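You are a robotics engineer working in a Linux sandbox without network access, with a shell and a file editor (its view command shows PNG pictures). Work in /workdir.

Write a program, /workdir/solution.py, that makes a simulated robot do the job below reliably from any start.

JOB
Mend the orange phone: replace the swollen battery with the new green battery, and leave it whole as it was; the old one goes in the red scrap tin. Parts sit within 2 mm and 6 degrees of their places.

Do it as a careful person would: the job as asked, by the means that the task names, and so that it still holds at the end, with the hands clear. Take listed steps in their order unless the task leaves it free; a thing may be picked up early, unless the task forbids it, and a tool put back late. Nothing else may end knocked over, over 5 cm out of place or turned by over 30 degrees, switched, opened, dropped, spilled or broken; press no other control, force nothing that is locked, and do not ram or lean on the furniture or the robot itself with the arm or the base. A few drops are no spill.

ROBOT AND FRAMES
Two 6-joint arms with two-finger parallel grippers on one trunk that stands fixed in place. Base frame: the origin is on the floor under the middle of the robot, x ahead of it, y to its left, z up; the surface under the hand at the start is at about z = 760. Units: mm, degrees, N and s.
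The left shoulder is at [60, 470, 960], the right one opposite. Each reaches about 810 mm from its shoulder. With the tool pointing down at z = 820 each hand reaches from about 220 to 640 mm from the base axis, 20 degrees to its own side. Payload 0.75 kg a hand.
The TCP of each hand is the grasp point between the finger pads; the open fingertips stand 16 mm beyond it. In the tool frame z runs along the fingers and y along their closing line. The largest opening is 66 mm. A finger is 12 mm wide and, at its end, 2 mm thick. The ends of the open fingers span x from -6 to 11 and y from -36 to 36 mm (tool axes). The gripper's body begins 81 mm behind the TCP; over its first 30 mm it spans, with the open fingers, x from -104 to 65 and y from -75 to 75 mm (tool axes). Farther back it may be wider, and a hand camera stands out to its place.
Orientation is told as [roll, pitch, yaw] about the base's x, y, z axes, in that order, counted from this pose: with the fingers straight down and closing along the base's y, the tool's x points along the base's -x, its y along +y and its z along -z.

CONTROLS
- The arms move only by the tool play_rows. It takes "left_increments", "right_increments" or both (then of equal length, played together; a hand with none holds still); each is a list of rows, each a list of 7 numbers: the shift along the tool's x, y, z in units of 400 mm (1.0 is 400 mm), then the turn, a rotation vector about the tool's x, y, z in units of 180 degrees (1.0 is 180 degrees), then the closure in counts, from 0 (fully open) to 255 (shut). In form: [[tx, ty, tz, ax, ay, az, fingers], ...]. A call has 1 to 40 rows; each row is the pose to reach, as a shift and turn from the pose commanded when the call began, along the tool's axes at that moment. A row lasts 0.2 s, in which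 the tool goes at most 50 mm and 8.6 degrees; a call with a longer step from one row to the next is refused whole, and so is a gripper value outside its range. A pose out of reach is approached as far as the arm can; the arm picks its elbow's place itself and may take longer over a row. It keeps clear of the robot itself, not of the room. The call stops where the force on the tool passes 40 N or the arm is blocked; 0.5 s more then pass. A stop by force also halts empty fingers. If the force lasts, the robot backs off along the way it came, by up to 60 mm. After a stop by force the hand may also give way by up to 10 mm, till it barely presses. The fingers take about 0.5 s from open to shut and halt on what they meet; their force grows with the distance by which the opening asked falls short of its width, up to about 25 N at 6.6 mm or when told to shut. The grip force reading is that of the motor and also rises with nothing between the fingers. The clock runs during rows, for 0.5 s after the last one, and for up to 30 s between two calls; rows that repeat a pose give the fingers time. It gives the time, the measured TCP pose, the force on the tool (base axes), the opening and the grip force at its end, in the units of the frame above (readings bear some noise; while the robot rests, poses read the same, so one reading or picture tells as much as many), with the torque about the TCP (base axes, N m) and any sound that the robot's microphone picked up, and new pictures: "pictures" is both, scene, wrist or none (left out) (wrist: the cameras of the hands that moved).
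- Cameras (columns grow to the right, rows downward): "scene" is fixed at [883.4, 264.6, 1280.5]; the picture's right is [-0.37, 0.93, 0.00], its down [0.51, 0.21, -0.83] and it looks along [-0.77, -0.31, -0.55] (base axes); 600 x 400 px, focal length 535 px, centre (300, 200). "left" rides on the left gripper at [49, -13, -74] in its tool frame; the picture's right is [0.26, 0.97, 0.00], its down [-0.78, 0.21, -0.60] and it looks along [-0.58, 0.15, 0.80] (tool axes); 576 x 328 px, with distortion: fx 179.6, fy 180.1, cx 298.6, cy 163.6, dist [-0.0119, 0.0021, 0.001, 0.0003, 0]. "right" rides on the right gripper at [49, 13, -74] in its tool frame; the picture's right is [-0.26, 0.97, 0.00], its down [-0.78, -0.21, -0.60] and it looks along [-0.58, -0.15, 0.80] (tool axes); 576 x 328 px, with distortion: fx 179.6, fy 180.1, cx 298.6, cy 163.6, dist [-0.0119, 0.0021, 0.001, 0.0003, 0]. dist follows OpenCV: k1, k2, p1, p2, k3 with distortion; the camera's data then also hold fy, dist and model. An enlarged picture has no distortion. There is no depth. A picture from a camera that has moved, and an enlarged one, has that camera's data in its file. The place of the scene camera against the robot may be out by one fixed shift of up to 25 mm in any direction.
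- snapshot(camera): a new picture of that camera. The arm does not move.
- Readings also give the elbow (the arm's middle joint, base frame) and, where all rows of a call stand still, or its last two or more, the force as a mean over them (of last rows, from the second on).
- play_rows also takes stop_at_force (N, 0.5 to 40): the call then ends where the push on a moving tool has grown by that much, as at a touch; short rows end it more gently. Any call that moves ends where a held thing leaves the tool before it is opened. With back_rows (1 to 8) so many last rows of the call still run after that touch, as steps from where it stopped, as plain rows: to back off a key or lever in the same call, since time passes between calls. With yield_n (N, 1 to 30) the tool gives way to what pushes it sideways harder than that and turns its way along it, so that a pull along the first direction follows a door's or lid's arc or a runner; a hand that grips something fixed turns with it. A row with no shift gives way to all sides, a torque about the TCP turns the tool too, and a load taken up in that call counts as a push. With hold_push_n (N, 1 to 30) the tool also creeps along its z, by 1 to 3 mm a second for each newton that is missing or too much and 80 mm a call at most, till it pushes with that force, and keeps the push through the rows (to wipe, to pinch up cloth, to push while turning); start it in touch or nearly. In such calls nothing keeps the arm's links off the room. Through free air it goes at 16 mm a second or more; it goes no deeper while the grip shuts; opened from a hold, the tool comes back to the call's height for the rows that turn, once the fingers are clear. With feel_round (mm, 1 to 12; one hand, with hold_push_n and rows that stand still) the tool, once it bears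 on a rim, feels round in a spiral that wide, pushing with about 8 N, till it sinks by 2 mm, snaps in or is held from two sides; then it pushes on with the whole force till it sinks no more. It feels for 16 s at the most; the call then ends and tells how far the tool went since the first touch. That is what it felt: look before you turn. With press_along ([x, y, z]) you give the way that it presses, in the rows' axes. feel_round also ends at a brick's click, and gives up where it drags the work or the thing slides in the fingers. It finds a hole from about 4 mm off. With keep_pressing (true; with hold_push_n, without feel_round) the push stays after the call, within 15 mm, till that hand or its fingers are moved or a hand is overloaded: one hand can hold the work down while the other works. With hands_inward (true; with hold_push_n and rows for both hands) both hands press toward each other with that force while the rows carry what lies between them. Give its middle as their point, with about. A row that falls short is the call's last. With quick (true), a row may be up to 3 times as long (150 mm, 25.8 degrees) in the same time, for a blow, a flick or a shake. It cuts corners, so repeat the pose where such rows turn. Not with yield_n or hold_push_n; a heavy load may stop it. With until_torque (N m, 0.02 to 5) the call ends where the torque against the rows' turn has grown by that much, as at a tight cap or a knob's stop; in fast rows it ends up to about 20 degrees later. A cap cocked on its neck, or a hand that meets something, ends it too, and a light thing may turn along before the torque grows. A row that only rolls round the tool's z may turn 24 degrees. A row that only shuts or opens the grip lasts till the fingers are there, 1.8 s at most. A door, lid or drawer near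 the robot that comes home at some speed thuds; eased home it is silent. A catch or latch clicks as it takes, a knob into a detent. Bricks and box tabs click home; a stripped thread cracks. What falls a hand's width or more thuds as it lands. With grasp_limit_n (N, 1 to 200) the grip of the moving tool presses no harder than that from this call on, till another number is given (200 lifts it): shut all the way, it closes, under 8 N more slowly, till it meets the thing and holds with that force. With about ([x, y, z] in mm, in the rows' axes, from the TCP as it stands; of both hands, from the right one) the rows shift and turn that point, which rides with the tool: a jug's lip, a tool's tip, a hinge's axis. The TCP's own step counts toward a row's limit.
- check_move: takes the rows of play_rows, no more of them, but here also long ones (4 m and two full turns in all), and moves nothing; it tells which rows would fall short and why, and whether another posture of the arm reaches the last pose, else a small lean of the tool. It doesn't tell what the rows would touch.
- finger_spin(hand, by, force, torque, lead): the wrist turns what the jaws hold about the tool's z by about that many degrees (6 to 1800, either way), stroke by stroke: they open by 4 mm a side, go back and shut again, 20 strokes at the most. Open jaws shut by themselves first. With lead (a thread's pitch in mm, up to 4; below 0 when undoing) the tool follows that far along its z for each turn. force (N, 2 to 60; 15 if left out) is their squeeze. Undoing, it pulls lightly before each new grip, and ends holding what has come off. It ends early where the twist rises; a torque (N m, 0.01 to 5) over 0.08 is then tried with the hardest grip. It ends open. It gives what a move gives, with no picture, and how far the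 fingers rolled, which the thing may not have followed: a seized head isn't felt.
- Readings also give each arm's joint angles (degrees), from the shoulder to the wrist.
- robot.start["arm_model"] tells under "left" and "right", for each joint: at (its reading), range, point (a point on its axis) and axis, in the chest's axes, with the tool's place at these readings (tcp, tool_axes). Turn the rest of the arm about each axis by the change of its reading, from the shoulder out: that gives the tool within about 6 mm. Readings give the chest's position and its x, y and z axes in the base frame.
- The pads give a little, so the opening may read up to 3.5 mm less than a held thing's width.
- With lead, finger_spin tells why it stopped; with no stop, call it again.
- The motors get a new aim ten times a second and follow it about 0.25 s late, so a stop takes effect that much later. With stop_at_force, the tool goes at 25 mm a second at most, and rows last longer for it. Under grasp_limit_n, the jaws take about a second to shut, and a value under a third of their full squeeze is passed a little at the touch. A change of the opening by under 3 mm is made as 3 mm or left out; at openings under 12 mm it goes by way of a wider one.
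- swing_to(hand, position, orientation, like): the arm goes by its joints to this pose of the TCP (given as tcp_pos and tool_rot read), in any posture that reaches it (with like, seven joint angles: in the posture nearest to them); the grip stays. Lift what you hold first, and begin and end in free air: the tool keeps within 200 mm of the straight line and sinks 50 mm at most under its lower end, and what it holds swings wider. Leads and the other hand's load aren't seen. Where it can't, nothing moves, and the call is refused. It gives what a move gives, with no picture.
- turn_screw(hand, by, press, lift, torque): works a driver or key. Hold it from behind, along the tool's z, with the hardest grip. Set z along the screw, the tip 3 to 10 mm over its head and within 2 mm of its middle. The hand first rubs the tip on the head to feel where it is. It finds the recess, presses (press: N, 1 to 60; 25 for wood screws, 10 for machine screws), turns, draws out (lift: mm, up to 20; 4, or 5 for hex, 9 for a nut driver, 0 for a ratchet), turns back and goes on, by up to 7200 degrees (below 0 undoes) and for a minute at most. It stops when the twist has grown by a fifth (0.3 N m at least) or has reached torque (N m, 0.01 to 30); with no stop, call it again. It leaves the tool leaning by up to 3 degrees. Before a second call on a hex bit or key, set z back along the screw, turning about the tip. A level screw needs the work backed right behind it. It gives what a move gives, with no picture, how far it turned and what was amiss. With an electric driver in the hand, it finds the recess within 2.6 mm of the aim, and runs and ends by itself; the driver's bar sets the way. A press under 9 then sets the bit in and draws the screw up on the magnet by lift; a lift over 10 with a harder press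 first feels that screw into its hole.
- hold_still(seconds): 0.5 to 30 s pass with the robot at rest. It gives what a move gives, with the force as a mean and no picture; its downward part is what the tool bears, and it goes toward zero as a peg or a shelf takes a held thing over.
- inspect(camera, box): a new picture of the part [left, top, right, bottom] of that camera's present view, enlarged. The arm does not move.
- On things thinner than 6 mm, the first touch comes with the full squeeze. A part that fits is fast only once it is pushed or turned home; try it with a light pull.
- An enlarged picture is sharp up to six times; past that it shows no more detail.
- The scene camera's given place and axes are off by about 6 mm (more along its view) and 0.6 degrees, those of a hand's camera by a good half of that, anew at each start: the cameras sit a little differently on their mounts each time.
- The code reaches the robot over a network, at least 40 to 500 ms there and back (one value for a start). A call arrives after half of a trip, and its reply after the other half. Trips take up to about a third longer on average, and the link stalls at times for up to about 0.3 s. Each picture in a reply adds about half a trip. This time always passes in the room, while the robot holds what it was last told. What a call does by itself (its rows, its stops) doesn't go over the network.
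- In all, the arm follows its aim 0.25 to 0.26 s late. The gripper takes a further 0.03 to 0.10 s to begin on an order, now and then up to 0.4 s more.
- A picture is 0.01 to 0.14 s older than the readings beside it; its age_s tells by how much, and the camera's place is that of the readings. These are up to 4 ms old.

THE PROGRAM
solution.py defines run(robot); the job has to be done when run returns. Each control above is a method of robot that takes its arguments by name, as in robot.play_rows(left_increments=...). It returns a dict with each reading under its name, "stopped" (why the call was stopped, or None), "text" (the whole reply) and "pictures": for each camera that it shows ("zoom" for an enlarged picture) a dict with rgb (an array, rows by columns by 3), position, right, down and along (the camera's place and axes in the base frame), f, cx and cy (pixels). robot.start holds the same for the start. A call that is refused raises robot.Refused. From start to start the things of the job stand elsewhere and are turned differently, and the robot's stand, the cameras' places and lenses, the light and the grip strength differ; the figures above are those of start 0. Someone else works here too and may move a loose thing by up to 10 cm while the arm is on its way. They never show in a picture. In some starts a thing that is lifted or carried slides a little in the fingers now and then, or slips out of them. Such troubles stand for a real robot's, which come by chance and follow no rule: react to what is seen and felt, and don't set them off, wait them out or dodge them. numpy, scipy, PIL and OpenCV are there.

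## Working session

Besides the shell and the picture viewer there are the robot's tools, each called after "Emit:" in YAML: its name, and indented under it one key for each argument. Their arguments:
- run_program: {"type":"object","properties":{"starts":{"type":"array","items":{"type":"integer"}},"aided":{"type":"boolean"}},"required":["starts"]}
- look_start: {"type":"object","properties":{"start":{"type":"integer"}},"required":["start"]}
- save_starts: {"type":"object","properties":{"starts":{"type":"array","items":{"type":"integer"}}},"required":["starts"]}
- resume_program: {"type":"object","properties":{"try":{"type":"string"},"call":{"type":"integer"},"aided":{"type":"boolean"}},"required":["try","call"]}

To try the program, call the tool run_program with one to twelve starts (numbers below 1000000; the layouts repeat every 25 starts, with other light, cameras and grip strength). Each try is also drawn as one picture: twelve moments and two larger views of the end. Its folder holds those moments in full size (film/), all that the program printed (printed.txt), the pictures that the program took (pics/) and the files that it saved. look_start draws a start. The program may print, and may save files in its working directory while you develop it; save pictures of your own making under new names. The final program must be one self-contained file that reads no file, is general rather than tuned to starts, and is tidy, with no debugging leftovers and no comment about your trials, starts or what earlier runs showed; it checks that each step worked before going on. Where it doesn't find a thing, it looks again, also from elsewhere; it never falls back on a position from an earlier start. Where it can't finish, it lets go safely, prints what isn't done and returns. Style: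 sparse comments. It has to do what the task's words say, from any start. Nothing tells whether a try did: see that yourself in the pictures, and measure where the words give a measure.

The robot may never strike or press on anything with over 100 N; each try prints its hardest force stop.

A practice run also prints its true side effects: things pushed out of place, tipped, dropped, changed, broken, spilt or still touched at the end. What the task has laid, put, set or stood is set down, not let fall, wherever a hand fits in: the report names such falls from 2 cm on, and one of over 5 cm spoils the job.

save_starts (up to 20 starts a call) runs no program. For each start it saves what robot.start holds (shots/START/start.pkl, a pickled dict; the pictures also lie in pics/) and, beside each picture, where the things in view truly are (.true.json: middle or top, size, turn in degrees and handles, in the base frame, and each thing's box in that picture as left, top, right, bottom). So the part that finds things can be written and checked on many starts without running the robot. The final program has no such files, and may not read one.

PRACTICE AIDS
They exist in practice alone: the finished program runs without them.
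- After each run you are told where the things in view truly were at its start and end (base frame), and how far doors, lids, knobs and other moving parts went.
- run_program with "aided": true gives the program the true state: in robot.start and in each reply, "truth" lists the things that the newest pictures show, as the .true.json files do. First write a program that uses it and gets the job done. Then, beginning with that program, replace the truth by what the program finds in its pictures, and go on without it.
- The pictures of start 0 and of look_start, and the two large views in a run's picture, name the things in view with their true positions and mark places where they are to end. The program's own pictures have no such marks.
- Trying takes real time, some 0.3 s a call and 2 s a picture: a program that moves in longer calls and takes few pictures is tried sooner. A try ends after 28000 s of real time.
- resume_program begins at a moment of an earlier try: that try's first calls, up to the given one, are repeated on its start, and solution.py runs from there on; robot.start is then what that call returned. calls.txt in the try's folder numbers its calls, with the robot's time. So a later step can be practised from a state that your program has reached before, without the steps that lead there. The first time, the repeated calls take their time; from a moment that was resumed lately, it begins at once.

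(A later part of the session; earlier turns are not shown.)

```bash
cd /workdir && ls && wc -l src/*.py && cat runs/069_start148/log.txt | tail -120
```

```text
__pycache__
dev
final.sh
final_a.py
final_b.py
log.txt
mk.sh
pics
runs
shots
solution.py
src
src_v037
src_v042
src_v043
src_v045
src_v046
src_v052
src_v056
src_v058
start0
  303 src/arm.py
  100 src/bench.py
  122 src/dev.py
   87 src/geo.py
  561 src/job.py
  195 src/plan.py
  331 src/see.py
   66 src/x1.py
   36 src/x10.py
   42 src/x11.py
   18 src/x12.py
   31 src/x13.py
   32 src/x2.py
   44 src/x3.py
   33 src/x4.py
   29 src/x5.py
   20 src/x6.py
   11 src/x7.py
   34 src/x8.py
   13 src/x9.py
   45 src/xh.py
 2153 total
   #907 right zoom new at [ 452.7 -189. 756.2 0. -0.3 115.9] tip [26. -4.3 9.8 -1. 33. 0.5] 0.91
   narrowed 35.7
   right settled 1 [ 5.6 -3.4 5.2] [ 0.4 -0.8 0.9] F [ 2.9 7.8 13.8]
   #912 right zoom new at [ 452.1 -190.6 756.2 -0.1 -0.5 116.5] tip [26.7 -4.9 9. -0.8 33.3 0.1] 0.91
   narrowed 35.7
Trouble: the fingers do not get to the new battery
   at call 914 [('left', array([300.7, 219.4, 964.3]), 65.7, array([ 1.8, -1.7,  0. ])), ('right', array([ 445.6, -162.2,  768.6]), 35.7, array([-1.3, -2.4, -0.2]))]
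   truth: phone [423, 64, 767] y259 t0 | new [479, -75, 779] y15 t0 | door [503, 52, 762] y258 t0 | old [458, 224, 768] y204 t178
   fetch new battery right [ 0. 0. 3.3 0. 20. 180. ] 0.53
   #919 right wide new at [ 447.3 -200.7 753.8 0. 0.4 114.8] tip [ 7.8 -9.1 51.4 -0.1 21.2 -178.5] [[1.09, 0.94], [0.73, 0.47], [0.73, 0.41]]
   #920 right zoom new at [ 447.2 -200.8 752.7 -0.4 0.5 114.9] tip [ 7.7 -9.6 52.5 -0.5 21.3 -178.7] 1.0
   right settled 1 [-0.1 -1.6 -1.1] [-0.1 0.2 -0.2] F [ 0. -1.2 0.2]
   #923 right zoom new at [ 446.2 -200.2 753.1 -0.3 0.4 115.1] tip [ -0.8 0.9 9.6 -0.2 19.9 179.5] 1.0
   right settled 1 [ 0.4 -0.9 0.5] [-0.1 0.2 -0.2] F [-0.2 -0.4 0.7]
   #925 right zoom new at [ 445.6 -200.5 753.1 -0.4 0.3 115.2] tip [ -0.3 0.3 3.8 -0.2 19.9 179.6] 1.0
   #927 right zoom new at [ 445.4 -200.2 753.4 -0.4 0.2 114.9] tip [ -0.2 -0.2 3.9 -0.2 19.9 179.7] 1.0
   #930 right held new at [ 449.6 -187.5 795.9 0.2 -1. 115.1] tip [ -0.2 -0.1 3.6 0. 19. 179.9] 1.0
   right lowered 6 [ 0.5 1.2 5.3 0.3 -0. -0. ] F [-3.9 -1.4 6.8]
   #942 right wide new at [ 450.9 -186.8 754.1 -0. 0.3 114.7] tip [ 2.3 -2. 65.1 0.8 20.3 -179.8] [[1.07, 0.97], [0.73, 0.43]]
   #943 right zoom new at [ 450.8 -186.9 753. -0.2 0.2 114.6] tip [ 2.4 -2.3 66.2 0.6 20.2 -179.7] 1.0
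   #946 right wide new at [ 454.4 -176.8 756.8 0. 0.4 116.1] tip [13.6 7.6 45.7 0. 32.4 -1.2] [[0.91, 0.96]]
   #947 right zoom new at [ 454.2 -176.8 756.9 0.1 0.6 116.2] tip [13.4 7.5 45.5 -0.1 32.2 -1.4] 0.95
   right settled 1 [1.8 0. 2.1] [-0.3 0.2 0.1] F [-1.8 -3.2 0.7]
   #950 right zoom new at [ 455.2 -177.9 756. -0. 0.5 116.4] tip [23.2 0.3 14.2 0.5 33.3 0.1] 0.87
   right settled 1 [ 3.2 -0.6 3.8] [-0.4 -0. -0.1] F [0.1 2.7 7. ]
   #953 right zoom new at [ 455.3 -178. 756.4 -0.1 0.2 116.5] tip [23.4 -0.6 7.3 0.4 33.5 1.3] 0.87
   right settled 2 [-0.7 0.2 -1.1] [-0. -0.1 -0.1] F [-0.2 -0.2 2.3]
   right lowered 5 [ 0.7 0.6 22.3 -0.1 -0.7 -0.2] F [-2.8 -2. 12.5]
   drawn 20 [1.1 0.4 9.9]
   #969 right wide new at [ 440.5 -183.4 756.8 0.1 0.4 116.4] tip [19.6 5.7 49.3 0.3 32.7 0.1] [[0.98, 0.97]]
   #970 right zoom new at [ 440.4 -183.6 756.1 -0. 0.4 116.6] tip [19.7 5.3 50. 0.4 32.6 0.1] 0.94
   right settled 3 [ 0.5 -0.7 -0.3] [-0. 0. 0.1] F [-0.5 -0.8 -1.5]
   #975 right zoom new at [ 441.4 -185.1 755.9 -0.1 0.3 116.9] tip [22.3 -0.6 11.1 0.1 33.2 -0.2] 0.87
   right settled 1 [ 1.6 -3.3 3.6] [ 0.4 -0.5 -0.2] F [ 2.7 6.2 12. ]
   #978 right zoom new at [ 441.5 -184.7 755.9 -0.1 0.1 117. ] tip [21.3 -3.1 7.5 -0.7 33.5 0.3] 0.88
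   narrowed 40.7
   right settled 1 [ 2.3 -2.6 3.5] [-0. -0.5 0.6] F [ 1.7 2.7 10.4]
   #983 right zoom new at [ 441.6 -184.5 755.9 -0.1 -0. 116.5] tip [22.2 -2.2 7.4 -0.3 33.3 1.2] 0.88
   narrowed 35.5
   right settled 1 [ 3. -2.3 3.2] [ 0.2 -0.3 0.6] F [0.7 3.1 9.5]
   #988 right zoom new at [ 443.6 -184.3 755.7 -0.1 -0.1 113.7] tip [23.6 0.7 7.4 -0.6 33. 3.1] 0.9
   narrowed 35.5
   right settled 1 [ 4.6 -0.6 3. ] [ 0.2 -0.3 1.8] F [-1.9 -0.1 10.5]
   #993 right zoom new at [ 443.9 -185.1 755.5 -0.1 -0.3 113.6] tip [25.5 -0.6 7.1 0.1 33.1 1. ] 0.9
   narrowed 35.5
Trouble: the fingers do not get to the new battery
   at call 995 [('left', array([300.6, 219.4, 964.3]), 65.7, array([ 1.8, -1.6, -0.1])), ('right', array([ 435. , -159.8,  764.8]), 35.5, array([ 1.1,  1.5, -0.4]))]
   truth: phone [423, 64, 767] y259 t0 | new [479, -75, 779] y15 t0 | door [503, 52, 762] y258 t0 | old [458, 224, 768] y204 t178
   fetch new battery right [ 0. 0. 3.3 0. -20. 0. ] 0.56
   #1000 right wide new at [ 441.1 -194.6 753.6 0. -0.5 110.7] tip [ 10.6 -6.5 49.4 0.2 -20.1 2.7] [[1.08, 0.99], [0.79, 0.42]]
   #1001 right zoom new at [ 441. -194.4 753. 0.3 -0.4 110.9] tip [ 10.2 -6.4 50. -0.1 -20.2 2.7] 1.0
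   right settled 2 [ 0. 0.3 -1.7] [-0.2 0. 0.2] F [ 0.6 -0.1 -1.8]
   #1005 right zoom new at [ 440.1 -194.3 753.3 0.6 -0.5 111.3] tip [ -0.4 -0.5 9.3 -0.3 -19.8 -0.2] 1.0
   right settled 5 [ 0.3 -0.3 0. ] [ 0.1 -0.1 0. ] F [ 3.4 1. -0.4]
   #1011 right zoom new at [ 440. -194.4 753.1 0.7 -0.4 111.4] tip [ 0.3 -0.4 3.6 -0.2 -20.1 -0. ] 1.0
   #1013 right zoom new at [ 440.3 -194.4 753.1 0.7 -0.4 111.6] tip [ 0.3 0.2 3.2 -0.3 -20.1 0. ] 1.0
   #1016 right held new at [ 450.4 -186.7 795.7 -0.3 -0.3 111.6] tip [ 0.4 0.1 3.1 0. -20.2 0.1] 1.0
   right lowered 5 [-0.2 0.4 5. 0.1 0.3 -0.5] F [-3.8 -3.7 13.5]
   #1027 right wide new at [ 449.5 -187.6 753.3 0.3 -0.8 111.1] tip [ 3.6 -1.7 66. -0.6 -20.2 0.3] [[1.07, 0.96]]
   #1028 right zoom new at [ 449.6 -187.7 752.9 0.4 -0.2 110.9] tip [ 3. -1.6 66.5 -0.8 -20.8 0.5] 0.99
   #1031 right wide new at [ 452.7 -177. 757.7 0.1 0.3 112.2] tip [12.2 6.8 44.9 0. 32.7 -1.3] [[0.96, 0.96]]
   #1032 right zoom new at [ 452.6 -177.2 757.2 0.1 0.5 112.1] tip [12.2 6.7 45.4 -0. 32.5 -1.2] 0.97
   right settled 2 [ 1.1 0.9 -1.5] [-0. 0.1 0.2] F [0. 0.6 0.9]
   #1036 right zoom new at [ 453.6 -178.6 756.3 0.1 0.3 112.4] tip [22.8 1.1 10.5 0.1 33.2 -0.1] 0.9
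   right settled 1 [2.7 0.5 2.7] [-0.4 -0. 0.4] F [-3.6 1.6 12.5]
   #1039 right zoom new at [ 453.7 -178.6 755.8 0. 0.1 112.5] tip [22.8 0.6 7.2 0.1 33.7 0.6] 0.9
   right settled 1 [-1.4 1.6 2.9] [ 0. -0.3 0.2] F [0.4 2.1 0.1]
   right lowered 6 [ 0.3 0.2 22.9 0.1 -0.5 -0.1] F [-3.8 -3.4 7.7]
   drawn 20 [-0.8 -1.8 6.8]
   #1055 right wide new at [ 438.2 -183.4 756.5 -0.1 0.5 112.3] tip [18.4 5.9 48.6 0.6 32.8 0.3] [[1.01, 0.98]]
   #1056 right zoom new at [ 438.1 -183.5 755.8 -0. 0.5 112.6] tip [18.5 5.7 49.4 0.4 32.7 -0.1] 0.91
   right settled 2 [-0.2 0.8 -2.6] [-0.3 0.2 0.1] F [-0.4 -1.3 0.7]
   #1060 right zoom new at [ 439.1 -184.6 755.6 -0. 0.4 113. ] tip [21.2 1.2 8.7 0.3 33.4 -0.1] 0.89
   right settled 0 [1.3 1.3 3.2] [-0.5 0.1 -0.3] F [-0.4 2.2 13.8]
   #1062 right zoom new at [ 439.2 -184.6 755.4 -0.1 0.1 112.9] tip [21.4 1.4 7.3 0.3 33.9 1.1] 0.89
   narrowed 40.5
   right settled 1 [ 4.5 -1.2 3.4] [-0. -0.5 0.8] F [-0.9 1.6 13.7]
   #1067 right zoom new at [ 439.2 -184.7 755.4 -0.1 -0.2 113. ] tip [24.7 -1.3 7.3 -0.2 33.5 0.8] 0.9
   narrowed 36.5
   right settled 1 [ 5.4 -1. 4.9] [ 0.2 -0.6 1. ] F [ 3.7 5.1 14.2]
   #1072 right zoom new at [ 438.4 -186.9 756. -0.3 -0.4 113.4] tip [27.1 -2.9 8.2 -0.6 33.1 0.4] 0.92
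   narrowed 36.5
   right settled 3 [ 2. -1.1 2.7] [ 0.1 -0.1 0.6] F [-0.5 4.3 10.7]
   #1079 right zoom new at [ 439. -193.7 755.6 -0.3 -0.7 114.1] tip [28.5 -3.6 6.9 -0.1 33.3 -0.3] 0.92
   narrowed 36.5
Trouble: the fingers do not get to the new battery
   at call 1081 [('left', array([300.6, 219.5, 964.4]), 65.7, array([ 1.5, -1.6, -0.2])), ('right', array([ 431.2, -166.6,  763.4]), 36.5, array([-0.7, -0.1,  3.8]))]
   truth: phone [423, 64, 767] y259 t0 | new [479, -75, 779] y15 t0 | door [503, 52, 762] y258 t0 | old [458, 224, 768] y204 t178
   fetch new battery right [ 0. 0. 3.3 0. 20. 0. ] 0.63
   #1086 right wide new at [ 437.4 -194.9 758.3 0.3 -0.4 113.5] tip [ 3.2 -0.9 45.2 -0.4 19.6 0.4] [[1.09, 0.99]]
   #1087 right zoom new at [ 437.3 -194.9 758.4 0.9 -0.8 113.5] tip [ 3.5 -0.6 45.1 -1. 20.1 0.2] 0.94
   right settled 1 [-0.1 -0.2 -0.3] [ 0.1 -0.1 0.1] F [ 0.7 -0.5 1.7]
   #1090 right zoom new at [ 437.7 -195.6 758.3 1. -1. 113.9] tip [ 0.8 -0.2 11. -0.2 20.1 -0.3] 0.88
   right settled 4 [-0.7 0.9 -0.2] [ 0. -0.1 -0.4] F [-6.6 -4.9 8. ]
   #1095 right zoom new at [ 437.6 -195.8 758.4 1.1 -1.2 113.9] tip [-0.5 0.8 3.1 -0.3 20.2 -0.5] 0.9
   #1097 right zoom new at [ 438.8 -195.2 758.7 1.1 -1.3 114.5] tip [-0.3 0.2 2.8 -0.5 20.2 -0.3] 0.85
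   #1100 right held new at [ 449.7 -187.8 795.9 -0.6 -1.4 114.4] tip [-0.4 0.2 3.2 -0. 21.1 -0.3] 0.94
   right lowered 6 [ 1.7 1.2 11.3 0. -0.3 0.2] F [0.5 1.2 7.2]
   #1112 right wide new at [ 450.5 -186.1 758.9 0.3 -0.3 113.8] tip [ 1. -1.9 58.6 -1.3 20.8 -0.3] [[1.06, 0.99], [0.77, 0.44], [0.76, 0.43]]
   #1113 right zoom new at [ 450.5 -186.2 758.3 0.9 -0.8 114. ] tip [ 1.6 -1.3 59.1 -1.9 21.2 -0.6] 0.97
   #1116 right wide new at [ 451.5 -184.3 756.8 0.4 0.6 113.6] tip [19.1 5. 47.7 0.5 32.7 0.7] [[0.99, 0.98]]
   #1117 right zoom new at [ 451.6 -184.5 756.2 0.6 0.6 114. ] tip [19.3 5. 48.3 0.3 32.7 0.1] 0.92
   right settled 2 [ 1. -1.4 -0.4] [ 0.2 -0.2 0.1] F [-0.2 -0.8 1. ]
   #1121 right zoom new at [ 453. -184.6 757.4 0.4 0.3 114.4] tip [21.7 -0.3 9.6 -0.1 33.2 -0.3] 0.88
   right settled 1 [0.7 0.2 1.8] [-0.2 -0.2 -0.1] F [-0.7 2.5 9.7]
   #1124 right zoom new at [ 452.5 -185.3 756.1 0.3 0.2 114.3] tip [21.1 -0.6 7. 0. 33.4 -0. ] 0.9
   narrowed 40.9
   right settled 3 [ 2.5 -1.3 3.2] [ 0.3 -0.3 0.5] F [0.9 4.4 8.1]
   #1131 right zoom new at [ 452.6 -185.3 756.1 0.2 0. 114.3] tip [22.6 -1.2 7.1 -0.4 33.1 0.4] 0.89
   narrowed 35.7
   right settled 1 [ 3.4 -1. 2.9] [-0.1 -0.5 0.9] F [ 2.1 3.8 12.9]
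   #1136 right zoom new at [ 453.9 -185.3 756. 0.1 -0.1 113. ] tip [23.9 0.7 7. -0.2 33.3 2.3] 0.91
   narrowed 35.7
   right settled 1 [ 5.3 -1.2 3.2] [ 0.1 -0.4 1.4] F [ 2.2 3.3 10.9]
   #1141 right zoom new at [ 455. -184.9 756. 0.1 -0.2 111.1] tip [25.5 0.8 7.1 -0.6 33.2 2.8] 0.92
   narrowed 35.7
Trouble: the fingers do not get to the new battery
   at call 1143 [('left', array([300.5, 219.6, 964.4]), 65.7, array([ 1.7, -1.1, -0.1])), ('right', array([ 445.1, -160. ,  764.4]), 35.7, array([-1.2, -1.6, -0.1]))]
   truth: phone [423, 64, 767] y259 t0 | new [479, -75, 779] y15 t0 | door [503, 52, 762] y258 t0 | old [458, 224, 768] y204 t178
Not done: fit the new battery, refit the door, put the phone back
```

```bash
cd /workdir && cat src/job.py && cat src/x13.py
```

```text
LOOK = 45
ATTEMPTS = 12
PULLS = [(4, 0, 0)] + [(1.5, 0, 0)] * 5 + [(1.5, 1.5, 0)] * 7 + [(1, 1.5, 1.5)] * 16


class Job:
    def __init__(s, robot):
        s.robot, s.rig = robot, Rig(robot)
        s.hands = s.rig.hands
        s.site = site = Site(s.hands)
        s.phone, s.door, s.old, s.new, s.tin = site.phone, site.door, site.old, site.new, site.tin
        s.scene = Picture(robot.start['pictures']['scene'])
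        s.shift, s.home = np.zeros(3), None

    # Seeing

    def glance(s, things, fresh=False):
        """Checks with the scene camera where these things lie, and gives those that it sees."""
        s.scene = Picture(s.rig.call('snapshot', camera='scene')['pictures']['scene'])
        s.scene.place[:3, 3] += s.shift
        for held in filter(None, map(s.site.held, s.hands)):
            s.scene.hide(held.box())
        found = {thing: find(s.scene, thing.kind, thing.T, 330 if thing.misses else 130) for thing in things}
        for thing, T in found.items():
            seen(s, None, s.scene, thing, T, 0, 'scene')  #DEV
            if T is not None and (fresh or thing.misses or moved(T, thing.T)):
                thing.T = at_height(s.scene, T, thing.T[2, 3])
        return [thing for thing in things if found[thing] is not None]

    def survey(s, fresh=False):
        """Finds the loose things again; the hands look for what stays missing."""
        things = [thing for thing in s.site.lying(but=s.site.rest) if thing is not s.old or thing.misses]
        found = s.glance(things, fresh)
        for thing in things:
            if thing.misses > (thing in found):
                s.hunt(thing)
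        if s.new.within is None and not s.new.upsets and s.new.T[2, 3] > BENCH + REST.top - 4:
            s.site.rest.T = raised(level(s.new.T), BENCH - s.new.T[2, 3])

    def hunt(s, thing):
        stands = sorted(lattice((280, 380), (-200, -70, 70, 200)), key=lambda p: np.linalg.norm(p + (60, 0) - thing.T[:2, 3]))
        for x, y in stands:
            hand = s.hands[int(y < 0)]
            s.fly(hand, tips(x, y, BENCH + 110))
            pic = s.view(hand)
            s.park(hand)
            for z in (thing.T[2, 3], BENCH):
                T = find(pic, thing.kind, pose(x + 60, y, z, yaw=heading(thing.T)), 180)
                note('hunt', thing.name, x, y, pic.found)  #DEV
                if T is not None:
                    thing.T, thing.misses = T, 0
                    return
        raise Trouble(f'the {thing.name} is not to be seen')

    def view(s, hand, around=None, part=None):
        """A picture in which the part under the hand is measured anew and then left out."""
        part = part or s.site.held(hand)
        pic = hand.picture(around if around is None or part is None else np.vstack([around, part.box()]))
        if part:
            if part.within is hand:
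                T, share = track(pic, [part.clamped()], part.kind, (0.3, 3, 2))
            else:
                T, share = track(pic, [part.T], part.kind, (2, 2, 10))
            seen(s, hand, pic, part, T, share, 'held')  #DEV
            if share > 0.5:
                part.T = T
            pic.hide(part.box())
        return pic

    def measure(s, pic, thing, T, tilt):
        """Refines a thing's pose, or gives None. An upset part may lean or lie upside down, a refitted door sit askew."""
        upset = thing.upsets and thing is not s.phone
        turns = (15, 15, 20) if upset else (tilt, tilt, 20)
        T, share = track(pic, [T], thing.kind, turns)
        if upset and thing.back:
            side = thing.front if printed(pic, T) else thing.back
            if side is not thing.kind:
                thing.kind, T, share = side, facing(pic, at_height(pic, T, thing.T[2, 3]), side, thing.T), 0
                note('SIDE', thing.name, 'front' if side is thing.front else 'back')  #DEV
        if share < (0.95 if upset else 0.8):
            leans = lattice((-14, 0, 14), (-14, 0, 14)) if upset else [(0, 0)]
            T, share = track(pic, [T] + [level(T) @ pose(0, 0, 0, *lean) for lean in leans], thing.kind, turns)
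        if share < 0.88 and thing is s.phone is s.door.within and s.snapped():
            cap, offset, better = max(gauge(pic, T), gauge(pic, T @ pose(yaw=180)), key=lambda result: result[2])
            note('GAUGE', undelta(offset), share, better)  #DEV
            if better > max(share + 0.1, 0.8):
                T, share = cap, better
                s.site.assign(s.door, s.phone, offset @ s.door.seat)
        pic.share = share  #DEV
        fit(pic, T, thing.kind.edges, (2,), (50, 50, 50, *turns))  #DEV
        return T if share > 0.62 else None

    def look(s, hand, thing, reach=0, part=None):
        """Measures a thing from the hand; with a reach, after searching that far round where it should be."""
        T, tilt = thing.T, 1
        truing = reach and thing is s.phone and not s.site.held(hand)
        if reach:
            pic = s.view(hand, part=part)
            for dz, tilt in ((0, 2), (10, 15), (-12, 2)):
                T = find(pic, thing.kind, raised(thing.T, dz), reach, tilt)
                if T is not None:
                    break
            seen(s, hand, pic, thing, T, pic.found, 'wide')  #DEV
        if T is not None:
            pic = s.view(hand, apply(T, thing.kind.corners), part)
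            T = s.measure(pic, thing, T, 15 if truing else tilt)
            seen(s, hand, pic, thing, T, pic.share, 'zoom')  #DEV
        if T is None:
            thing.misses += 1
            raise Trouble(f'the {thing.name} is not where it was')
        if truing and lean_of(hand.raw(T)) < 10 and abs(T[2, 3] - BENCH) < 18:
            T = hand.true_up(T)
            note(hand.side, 'skew', rel(frame(hand.skew))[3:], 'lift', hand.lift)  #DEV
        thing.T, thing.misses = T, 0

    def approach(s, hand, thing, go, reach=130):
        """Goes to where a thing should be and looks, until it is there."""
        for looks_left in (2, 1, 0):
            expected = thing.T
            go()
            try:
                s.look(hand, thing, reach)
            except Trouble:
                if not (looks_left and s.site.held(hand)):
                    raise
                s.glance([thing])
            else:
                if not moved(thing.T, expected, 30):
                    return
        raise Trouble(f'the {thing.name} does not stay put')

    def visit(s, thing):
        _, hand, grip, _ = cheapest([s.site.route(thing, thing.T, [thing.T])], f'way to reach the {thing.name}')
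        s.approach(hand, thing, lambda: s.fly(hand, raised(level(thing.T) @ grip, LOOK + 15)))
        return hand

    # Moving

    def fly(s, hand, goal):
        way = [raised(T, BENCH + 70 - T[2, 3]) for T in (hand.T, goal) if T[2, 3] < BENCH + 62]
        hand.travel(*way, goal)

    def park(s, hand):
        goal = s.site.parking(hand, s.scene.place[:3, 3])
        if np.linalg.norm((goal - hand.T)[:3, 3]) > 30:
            hand.asked = WIDE
            s.fly(hand, goal)

    def draw_clear(s, hand, thing, grip, near):
        """Slides a thing away from what hems it in, under one fingertip as the jaws close. Tells whether it did."""
        shift = s.site.hemming(thing, grip, near) and s.site.way_out(thing, grip)
        if not shift:
            return False
        opening = min(2 * abs(shift) + hand.span / 2 + 4, WIDE)
        beside = level(thing.T) @ frame(grip[:3, :3], (thing.kind.middle or 0, 0, 0)) @ pose(0, np.sign(shift) * opening / 2)
        hand.travel(thing.T @ raised(grip, 34))
        hand.jaws(opening)
        hand.travel(raised(beside, 32))
        hand.settle(raised(beside, 26), (2, 2, 3))
        hand.lower(raised(beside, -12), 2.5)
        hand.jaws(opening - 2 * abs(shift))
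        note('drawn', shift, hand.force)  #DEV
        thing.T = level(thing.T) @ frame(p=shift * grip[:3, 1])
        hand.travel(raised(hand.T, 30))
        return True

    def take(s, hand, thing, grip, may_slide=True):
        sight = s.phone if thing is s.door and thing.within is s.phone else thing
        planned, hand.span = thing.T, thing.kind.span(grip)
        hand.asked = hand.span + PLAY
        s.approach(hand, sight, lambda: s.fly(hand, raised(thing.T @ grip, LOOK)), 35 if thing.within else 130)
        if moved(thing.T, planned, 35):
            raise Trouble(f'the {thing.name} lies elsewhere')
        if thing.upsets and may_slide and s.draw_clear(hand, thing, grip, 2):
            return s.take(hand, thing, grip, may_slide=False)
        if thing.upsets and s.tin in s.site.hemming(thing, grip, 2):
            raise Trouble(f'the {thing.name} lies too close to the tin')
        above = thing.kind.top + 6 - grip[2, 3]
        hand.travel(thing.T @ raised(grip, above + 4 + s.site.overtopped(thing, grip)))
        for height, tolerance in [(above, (2, 2, 3))] + [(0, (1, 1, 0.7))] * 4:
            hand.settle(thing.T @ raised(grip, height), tolerance)
            s.look(hand, sight)
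            off = np.abs(error(inv(thing.T) @ hand.T, grip))
            if np.all(off < (2, 2, 1.2, 3, 4, 3)):
                break
            if off[2] > height + tolerance[2] + 0.5 and hand.force[2] > TOUCH:
                s.rig.relax(hand)
                if may_slide and s.draw_clear(hand, thing, grip, 12):
                    return s.take(hand, thing, grip, may_slide=False)
                hand.jaws(max(hand.asked - 4.5, hand.span + 2))
                note('narrowed', hand.opening)  #DEV
        if np.any(off[:3] > (5, 4, 2.5)):
            raise Trouble(f'the fingers do not get to the {thing.name}')
        hand.jaws(0)
        if not hand.holds():
            raise Trouble(f'the fingers missed the {thing.name}')
        s.look(hand, sight)

    def release(s, hand):
        if hand.asked == 0:
            s.rig.relax(hand)
            hand.jaws(min(hand.opening + PLAY, WIDE))
        thing = s.site.held(hand)
        if thing:
            thing.pass_to(None)
            thing.upsets = int(not s.site.clear(thing))
        if hand.T[2, 3] < BENCH + 45:
            hand.travel(raised(hand.T, BENCH + 55 - hand.T[2, 3]))

    def carry(s, thing, goal):
        """Brings a held thing over a goal, just high enough to clear all that lies on the bench."""
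        hand = thing.within
        for T, speed in ((thing.T, 8), (goal, 15)):
            hand.travel(raised(T, CARRY - T[2, 3]) @ inv(thing.place), speed=speed, load=apply(thing.place, thing.kind.corners))
            if not hand.holds():
                raise Trouble(f'the {thing.name} has slipped')

    def lay(s, thing, goal):
        hand = thing.within
        s.view(hand, thing.box())
        hand.travel(raised(goal, 9) @ inv(thing.place), speed=10)
        hand.lower(raised(goal, -12) @ inv(thing.place))
        s.release(hand)
        thing.T = goal
        s.look(hand, thing, 130)

    def put(s, thing, goal):
        s.carry(thing, goal)
        s.lay(thing, goal)

    def fetch(s, thing, goals, seating=False):
        """Takes a thing with a hand and a grip that get it to one of the goals, by way of a free place if need be."""
        awkward = seating and thing.within is None and thing.upsets > 1
        if awkward or s.site.route(thing, thing.T, goals, seating)[0] == np.inf:
            stop = s.site.stopover(thing, goals, seating)
            hand = s.fetch(thing, [stop])
            s.put(thing, stop)
            s.park(hand)
        cost, hand, grip, _ = cheapest([s.site.route(thing, thing.T, goals, seating)], f'grip for the {thing.name}')
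        note('fetch', thing.name, hand.side, reltip(grip), cost)  #DEV
        thing.tried(grip)
        try:
            s.take(hand, thing, grip)
        finally:
            thing.upsets += 1
        s.site.assign(thing, hand, inv(hand.T) @ thing.T)
        return hand

    def turn_over(s, part):
        """Sets a held battery down, takes it by one end, stands it on the other and lays it over."""
        carrier = part.within
        s.put(part, s.site.aside(part, lambda T: s.site.turning(T)[0]))
        s.park(carrier)
        _, hand, part.T = cheapest([s.site.turning(level(part.T))], f'way to turn the {part.name} over')
        s.take(hand, part, END_GRIP)
        T = level(part.T)
        try:
            hand.travel(*(T @ G for G in STANDING_UP), speed=10)
            hand.picture()  #DEV
            hand.lower(T @ raised(LAYING_OVER[0], -12))
            hand.picture()  #DEV
            foot = frame(p=(hand.T - T @ LAYING_OVER[0])[:3, 3] - 4 * UP) @ T
            hand.travel(*(foot @ G for G in LAYING_OVER), speed=5)
            note('laid over', rel(inv(T) @ foot), reltip(inv(T) @ hand.T), hand.force, hand.opening)  #DEV
            hand.picture()  #DEV
            part.kind = part.front
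        finally:
            part.upsets = 1
        s.release(hand)

    def pull_out(s, part):
        """One hand holds the phone down while the other pulls a latched part off it."""
        if s.site.roles(s.phone.T)[0] + s.site.hindrance(s.phone, s.phone.T, HOLD) > 2.5 or not s.site.clear(s.phone):
            s.shift_phone(s.site.workplace())
        _, holder, worker = cheapest([s.site.roles(s.phone.T)], 'way to reach the phone with both hands')
        s.take(holder, s.phone, HOLD)
        for _ in range(6):
            if holder.force[2] < 17:
                s.rig.load({holder: UP * (holder.force[2] - 21) * 0.6})
        s.rig.catches = 0
        s.take(worker, part, part.pull)
        start, place, gap = worker.T, inv(worker.T) @ part.T, (worker.T - holder.T)[2, 3]

        def parted():
            return (worker.T - holder.T)[2, 3] > gap + 10 and holder.holds()

        try:
            s.rig.relax(worker)
            for up, down, apart in PULLS:
                apart = apart * s.phone.T[:3, 0]
                s.rig.load({worker: up * UP - apart, holder: apart - down * UP * (holder.force[2] < 25.5)})
                if s.rig.catches < 0:
                    worker.travel(raised(start, 22), speed=5)
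                note('pull', worker.T[2, 3] - start[2, 3], worker.force, np.linalg.norm(worker.force), 'at', worker.T[:3, 3], 'holder', holder.T[:3, 3], holder.force, s.rig.catches)  #DEV
                if parted() or np.linalg.norm(worker.force) > 31 or not (worker.holds() and holder.holds()):
                    break
        finally:
            if parted() and worker.holds() or s.rig.catches < 0 and not worker.holds():
                s.site.assign(part, worker, place)
        if part.within is s.phone:
            raise Trouble(f'the {part.name} did not come loose')
        s.release(holder)
        s.park(holder)

    def shift_phone(s, goal):
        note('phone to', rel(goal))  #DEV
        hand = s.fetch(s.phone, [goal])
        if s.home is None:
            s.home = level(s.phone.T)
        s.put(s.phone, goal)
        s.park(hand)

    def misfit(s, part):
        """How far a part is from its seat, against what a snap needs."""
        off = undelta(inv(s.phone.T @ part.seat) @ part.T)
        note('misfit', off)  #DEV
        return (np.abs(off) / (1.3, 1.0, 3.0, 5, 4, 2.5)).max()

    def snapped(s):
        return s.rig.catches > 0

    def whole(s):
        return s.door.within is s.phone and s.snapped() and s.misfit(s.door) < 1.2

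    def line_up(s, hand, part):
        """Sets a held part lightly on its seat, again and again until it lies true."""
        def aim(back, up):
            return s.phone.T @ pose(-back * (part is s.door), 0, up) @ part.seat @ inv(part.place)

        hand.travel(aim(4, 14), speed=10)
        hand.settle(aim(3, 9), (1.5, 1.5, 2))
        for attempt in range(5):
            s.look(hand, s.phone)
            hand.settle(aim(1.5, 4), (0.6, 0.6, 1))
            s.look(hand, s.phone)
            hand.lower(aim(0.6, -3), 1.2)
            s.look(hand, s.phone)
            if s.snapped() or s.misfit(part) < 1 + 0.2 * attempt:
                return
            hand.travel(raised(hand.T, 5))
            hand.travel(aim(1.5, 5))
        raise Trouble(f'the {part.name} does not line up')

    def press(s, hand, limit):
        for _ in range(14):
            if s.snapped() or hand.force[2] > limit:
                break
            s.rig.load({hand: -3 * UP})
            note('press', hand.T[:3, 3], hand.force, s.rig.catches)  #DEV

    def in_seat(s, hand, part):
        s.look(hand, s.phone, part=part)
        return s.misfit(part) < 2

    def press_from_above(s, hand, part):
        if not s.in_seat(hand, part):
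            raise Trouble(f'the {part.name} is not in its seat')
        top = frame(hand.T[:3, :3], apply(part.T, (part.kind.middle - 2, 0, part.kind.top)))
        hand.jaws(0)
        hand.travel(raised(top, 10), speed=10)
        hand.settle(raised(top, 7), (2, 2, 2))
        hand.lower(raised(top, -6))
        s.press(hand, 32)
        s.rig.relax(hand)
        hand.travel(raised(hand.T, 45))
        hand.jaws(WIDE)

    def tug(s, hand, part):
        """Lifts a part that lies on the phone; if the phone comes along, it is fast and is set down again."""
        home = level(s.phone.T)
        hand.travel(raised(hand.T, 12), speed=4)
        s.phone.T = raised(s.phone.T, 6)
        s.look(hand, s.phone, 40)
        note('tug', (part.T - s.phone.T @ part.seat)[:3, 3])  #DEV
        if np.linalg.norm((part.T - s.phone.T @ part.seat)[:3, 3]) > 6:
            return False
        s.rig.catches = 1
        s.site.assign(part, s.phone, part.seat)
        s.phone.pass_to(hand)
        s.lay(s.phone, home)
        return True

    def seat(s, part):
        """Fits a part and presses it home. If no snap is heard, the next attempt tries it with a light pull."""
        if part.within is s.phone and s.snapped():
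            return
        hand = s.fetch(part, [s.phone.T @ part.seat], seating=True)
        if part.kind is part.back:
            s.turn_over(part)
            raise Trouble(f'the {part.name} lay upside down')
        if s.phone.covers(part.T) and s.tug(hand, part):
            return
        s.approach(hand, s.phone, lambda: s.carry(part, s.site.lookout(part)))
        s.carry(part, s.phone.T @ part.seat)
        s.rig.catches, seated = 0, False
        try:
            s.line_up(hand, part)
            s.press(hand, 26)
            s.release(hand)
            if not s.snapped():
                s.press_from_above(hand, part)
                seated = s.in_seat(hand, part)
        finally:
            if seated or s.snapped():
                s.site.assign(part, s.phone, part.seat)
        if not s.snapped():
            raise Trouble(f'the {part.name} was not heard to snap in')
        s.look(hand, s.phone)

    def empty_hands(s):
        s.rig.relax(*(hand for hand in s.hands if hand.asked == 0))
        for hand in sorted(s.hands, key=lambda h: s.site.held(h) is not None):
            thing = s.site.held(hand)
            if thing:
                hand.jaws(0)
                if hand.holds():
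                    s.glance([other for other in s.site.lying() if other.misses and other.kind.edges])
                    s.put(thing, s.site.aside(thing))
                else:
                    thing.pass_to(None)
                    thing.T, thing.upsets = pose(*thing.T[:2, 3], BENCH, yaw=heading(thing.T)), 1
            s.release(hand)
            s.park(hand)

    def recover(s):
        """Leaves both hands empty and parked, and what they held on the bench."""
        for _ in range(4):
            try:
                return s.empty_hands()
            except (Trouble, s.robot.Refused) as trouble:
                print('Trouble:', trouble)
                troubled(s)  #DEV
        for hand in s.hands:
            with contextlib.suppress(Trouble, s.robot.Refused):
                if s.site.held(hand):
                    hand.lower(raised(hand.T, -60), 3)
                s.release(hand)

    # The steps

    def get_ready(s):
        """Finds the things, then lines up the hands' cameras with the fingers and the scene camera with the hands."""
        site = s.site
        for thing in (s.phone, s.new, s.tin):
            T = find(s.scene, thing.kind, thing.T, 330)
            if T is not None:
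                thing.T, thing.misses = at_height(s.scene, T, thing.T[2, 3]), 0
        site.rest.T = raised(s.new.T, -REST.top)
        site.bench = Bench(s.scene, site.lying())
        for hand in s.hands:
            s.park(hand)
        for hand in s.hands:
            s.calibrate(hand)
            s.park(hand)
        s.survey()
        s.park(s.visit(s.phone))
        T = s.phone.T
        s.survey(fresh=True)
        shift = np.r_[(T - s.phone.T)[:2, 3], 0]
        note('shift', shift)  #DEV
        if np.linalg.norm(shift) > 60:
            raise Trouble('the cameras disagree about the phone')
        s.shift += shift
        site.bench.shift = s.shift
        s.survey(fresh=True)

    def calibrate(s, hand):
        ground = Thing('ground', Kind(-20, 70, 65, 0))
        stands = [(cost + hand.strain(T @ tips(z=90)) + np.linalg.norm((T - hand.T)[:2, 3]) / 300, T)
                  for cost, T in s.site.places(ground, (-30, 0, 30))]
        for cost, T in sorted(stands, key=lambda stand: stand[0])[:100:20] + [(0, pose(330, 0, BENCH))]:
            if cost < np.inf:
                s.fly(hand, T @ tips(z=90))
                if hand.calibrate():
                    return
        raise Trouble(f'the {hand.side} camera does not make out its fingers')

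    def open_phone(s):
        if s.door.within is s.phone:
            s.pull_out(s.door)
        elif s.site.clear(s.door):
            return
        else:
            s.fetch(s.door, [s.door.T])
        s.put(s.door, s.site.aside(s.door))

    def scrap_old(s):
        def goal():
            grip = inv(s.old.place)
            return cheapest(((hand.effort(T @ grip), T) for T in s.site.in_tin()), 'way to the tin')[1]

        def landed(hand):
            if s.tin.covers(s.old.T):
                s.look(hand, s.tin, 40)
            if s.site.scrapped():
                s.old.pass_to(s.tin)
            return s.old.within is s.tin

        if s.old.within is s.phone:
            s.pull_out(s.old)
        elif s.old.within is None:
            hand = s.visit(s.old)
            if not landed(hand):
                s.park(hand)
                s.fetch(s.old, s.site.in_tin())
        if s.old.within in s.hands:
            hand = s.old.within
            s.approach(hand, s.tin, lambda: s.carry(s.old, goal()))
            s.put(s.old, goal())
            if not landed(hand):
                raise Trouble('the swollen battery does not lie flat in the tin')

    def close_phone(s):
        if s.door.within is s.phone and s.snapped():
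            s.park(s.visit(s.phone))
            if not s.whole():
                s.pull_out(s.door)
                s.empty_hands()
        s.seat(s.door)
        if not s.whole():
            raise Trouble('the door sits askew')

    def put_back(s):
        if not s.whole():
            s.close_phone()
            s.empty_hands()
        if s.home is not None and moved(s.phone.T, s.site.near(s.phone, s.home)):
            s.shift_phone(s.site.near(s.phone, s.home))
        if not s.whole():
            raise Trouble('the door no longer sits fast and true')

    def attempt(s, step):
        for _ in range(ATTEMPTS):
            try:
                if s.site.bench:
                    s.survey()
                step()
                for hand in s.hands:
                    s.park(hand)
                return True
            except (Trouble, s.robot.Refused) as trouble:
                print('Trouble:', trouble)
                troubled(s)  #DEV
                s.recover()
        return False


def run(robot):
    robot = Counted(robot)  #DEV
    job = Job(robot)
    steps = [('find the things', job.get_ready), ('take off the door', job.open_phone),
             ('put the swollen battery in the tin', job.scrap_old), ('fit the new battery', lambda: job.seat(job.new)),
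             ('refit the door', job.close_phone), ('put the phone back', job.put_back)]
    for k, (name, step) in enumerate(steps):
        begin(job, name)  #DEV
        if not job.attempt(step):
            print('Not done:', ', '.join(name for name, _ in steps[k:]))
            return
    print('Done.')


_turning, _turn_over, _scrap, _seat = Site.turning, Job.turn_over, Job.scrap_old, Job.seat
_flipped = set()
def _one_way(s, T):
    def cost(hand, A):
        path = [A @ G for G in (END_GRIP, STANDING_UP[1], LAYING_OVER[0], LAYING_OVER[-1])]
        return 2 * hand.strain(*path) + rise(s.bench.margin(apply(A, [(140, 0, 0), (-110, 0, 0)])), 30, 0).sum()
    return min(((cost(hand, T), hand, T) for hand in s.hands), key=lambda way: way[0])
def _spoil(s, part):
    Site.turning = _one_way
    try:
        s.turn_over(part)
    finally:
        Site.turning = _turning
    _flipped.add(part)
    raise Trouble('injected flip of the ' + part.name)
def _scrap2(s):
    if s.old not in _flipped:
        if s.old.within is s.phone:
            s.pull_out(s.old)
        else:
            s.fetch(s.old, [s.old.T])
        _spoil(s, s.old)
    _scrap(s)
def _seat2(s, part):
    if part is s.new and part not in _flipped:
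        s.fetch(part, [part.T])
        _spoil(s, part)
    _seat(s, part)
Job.scrap_old, Job.seat = _scrap2, _seat2
```

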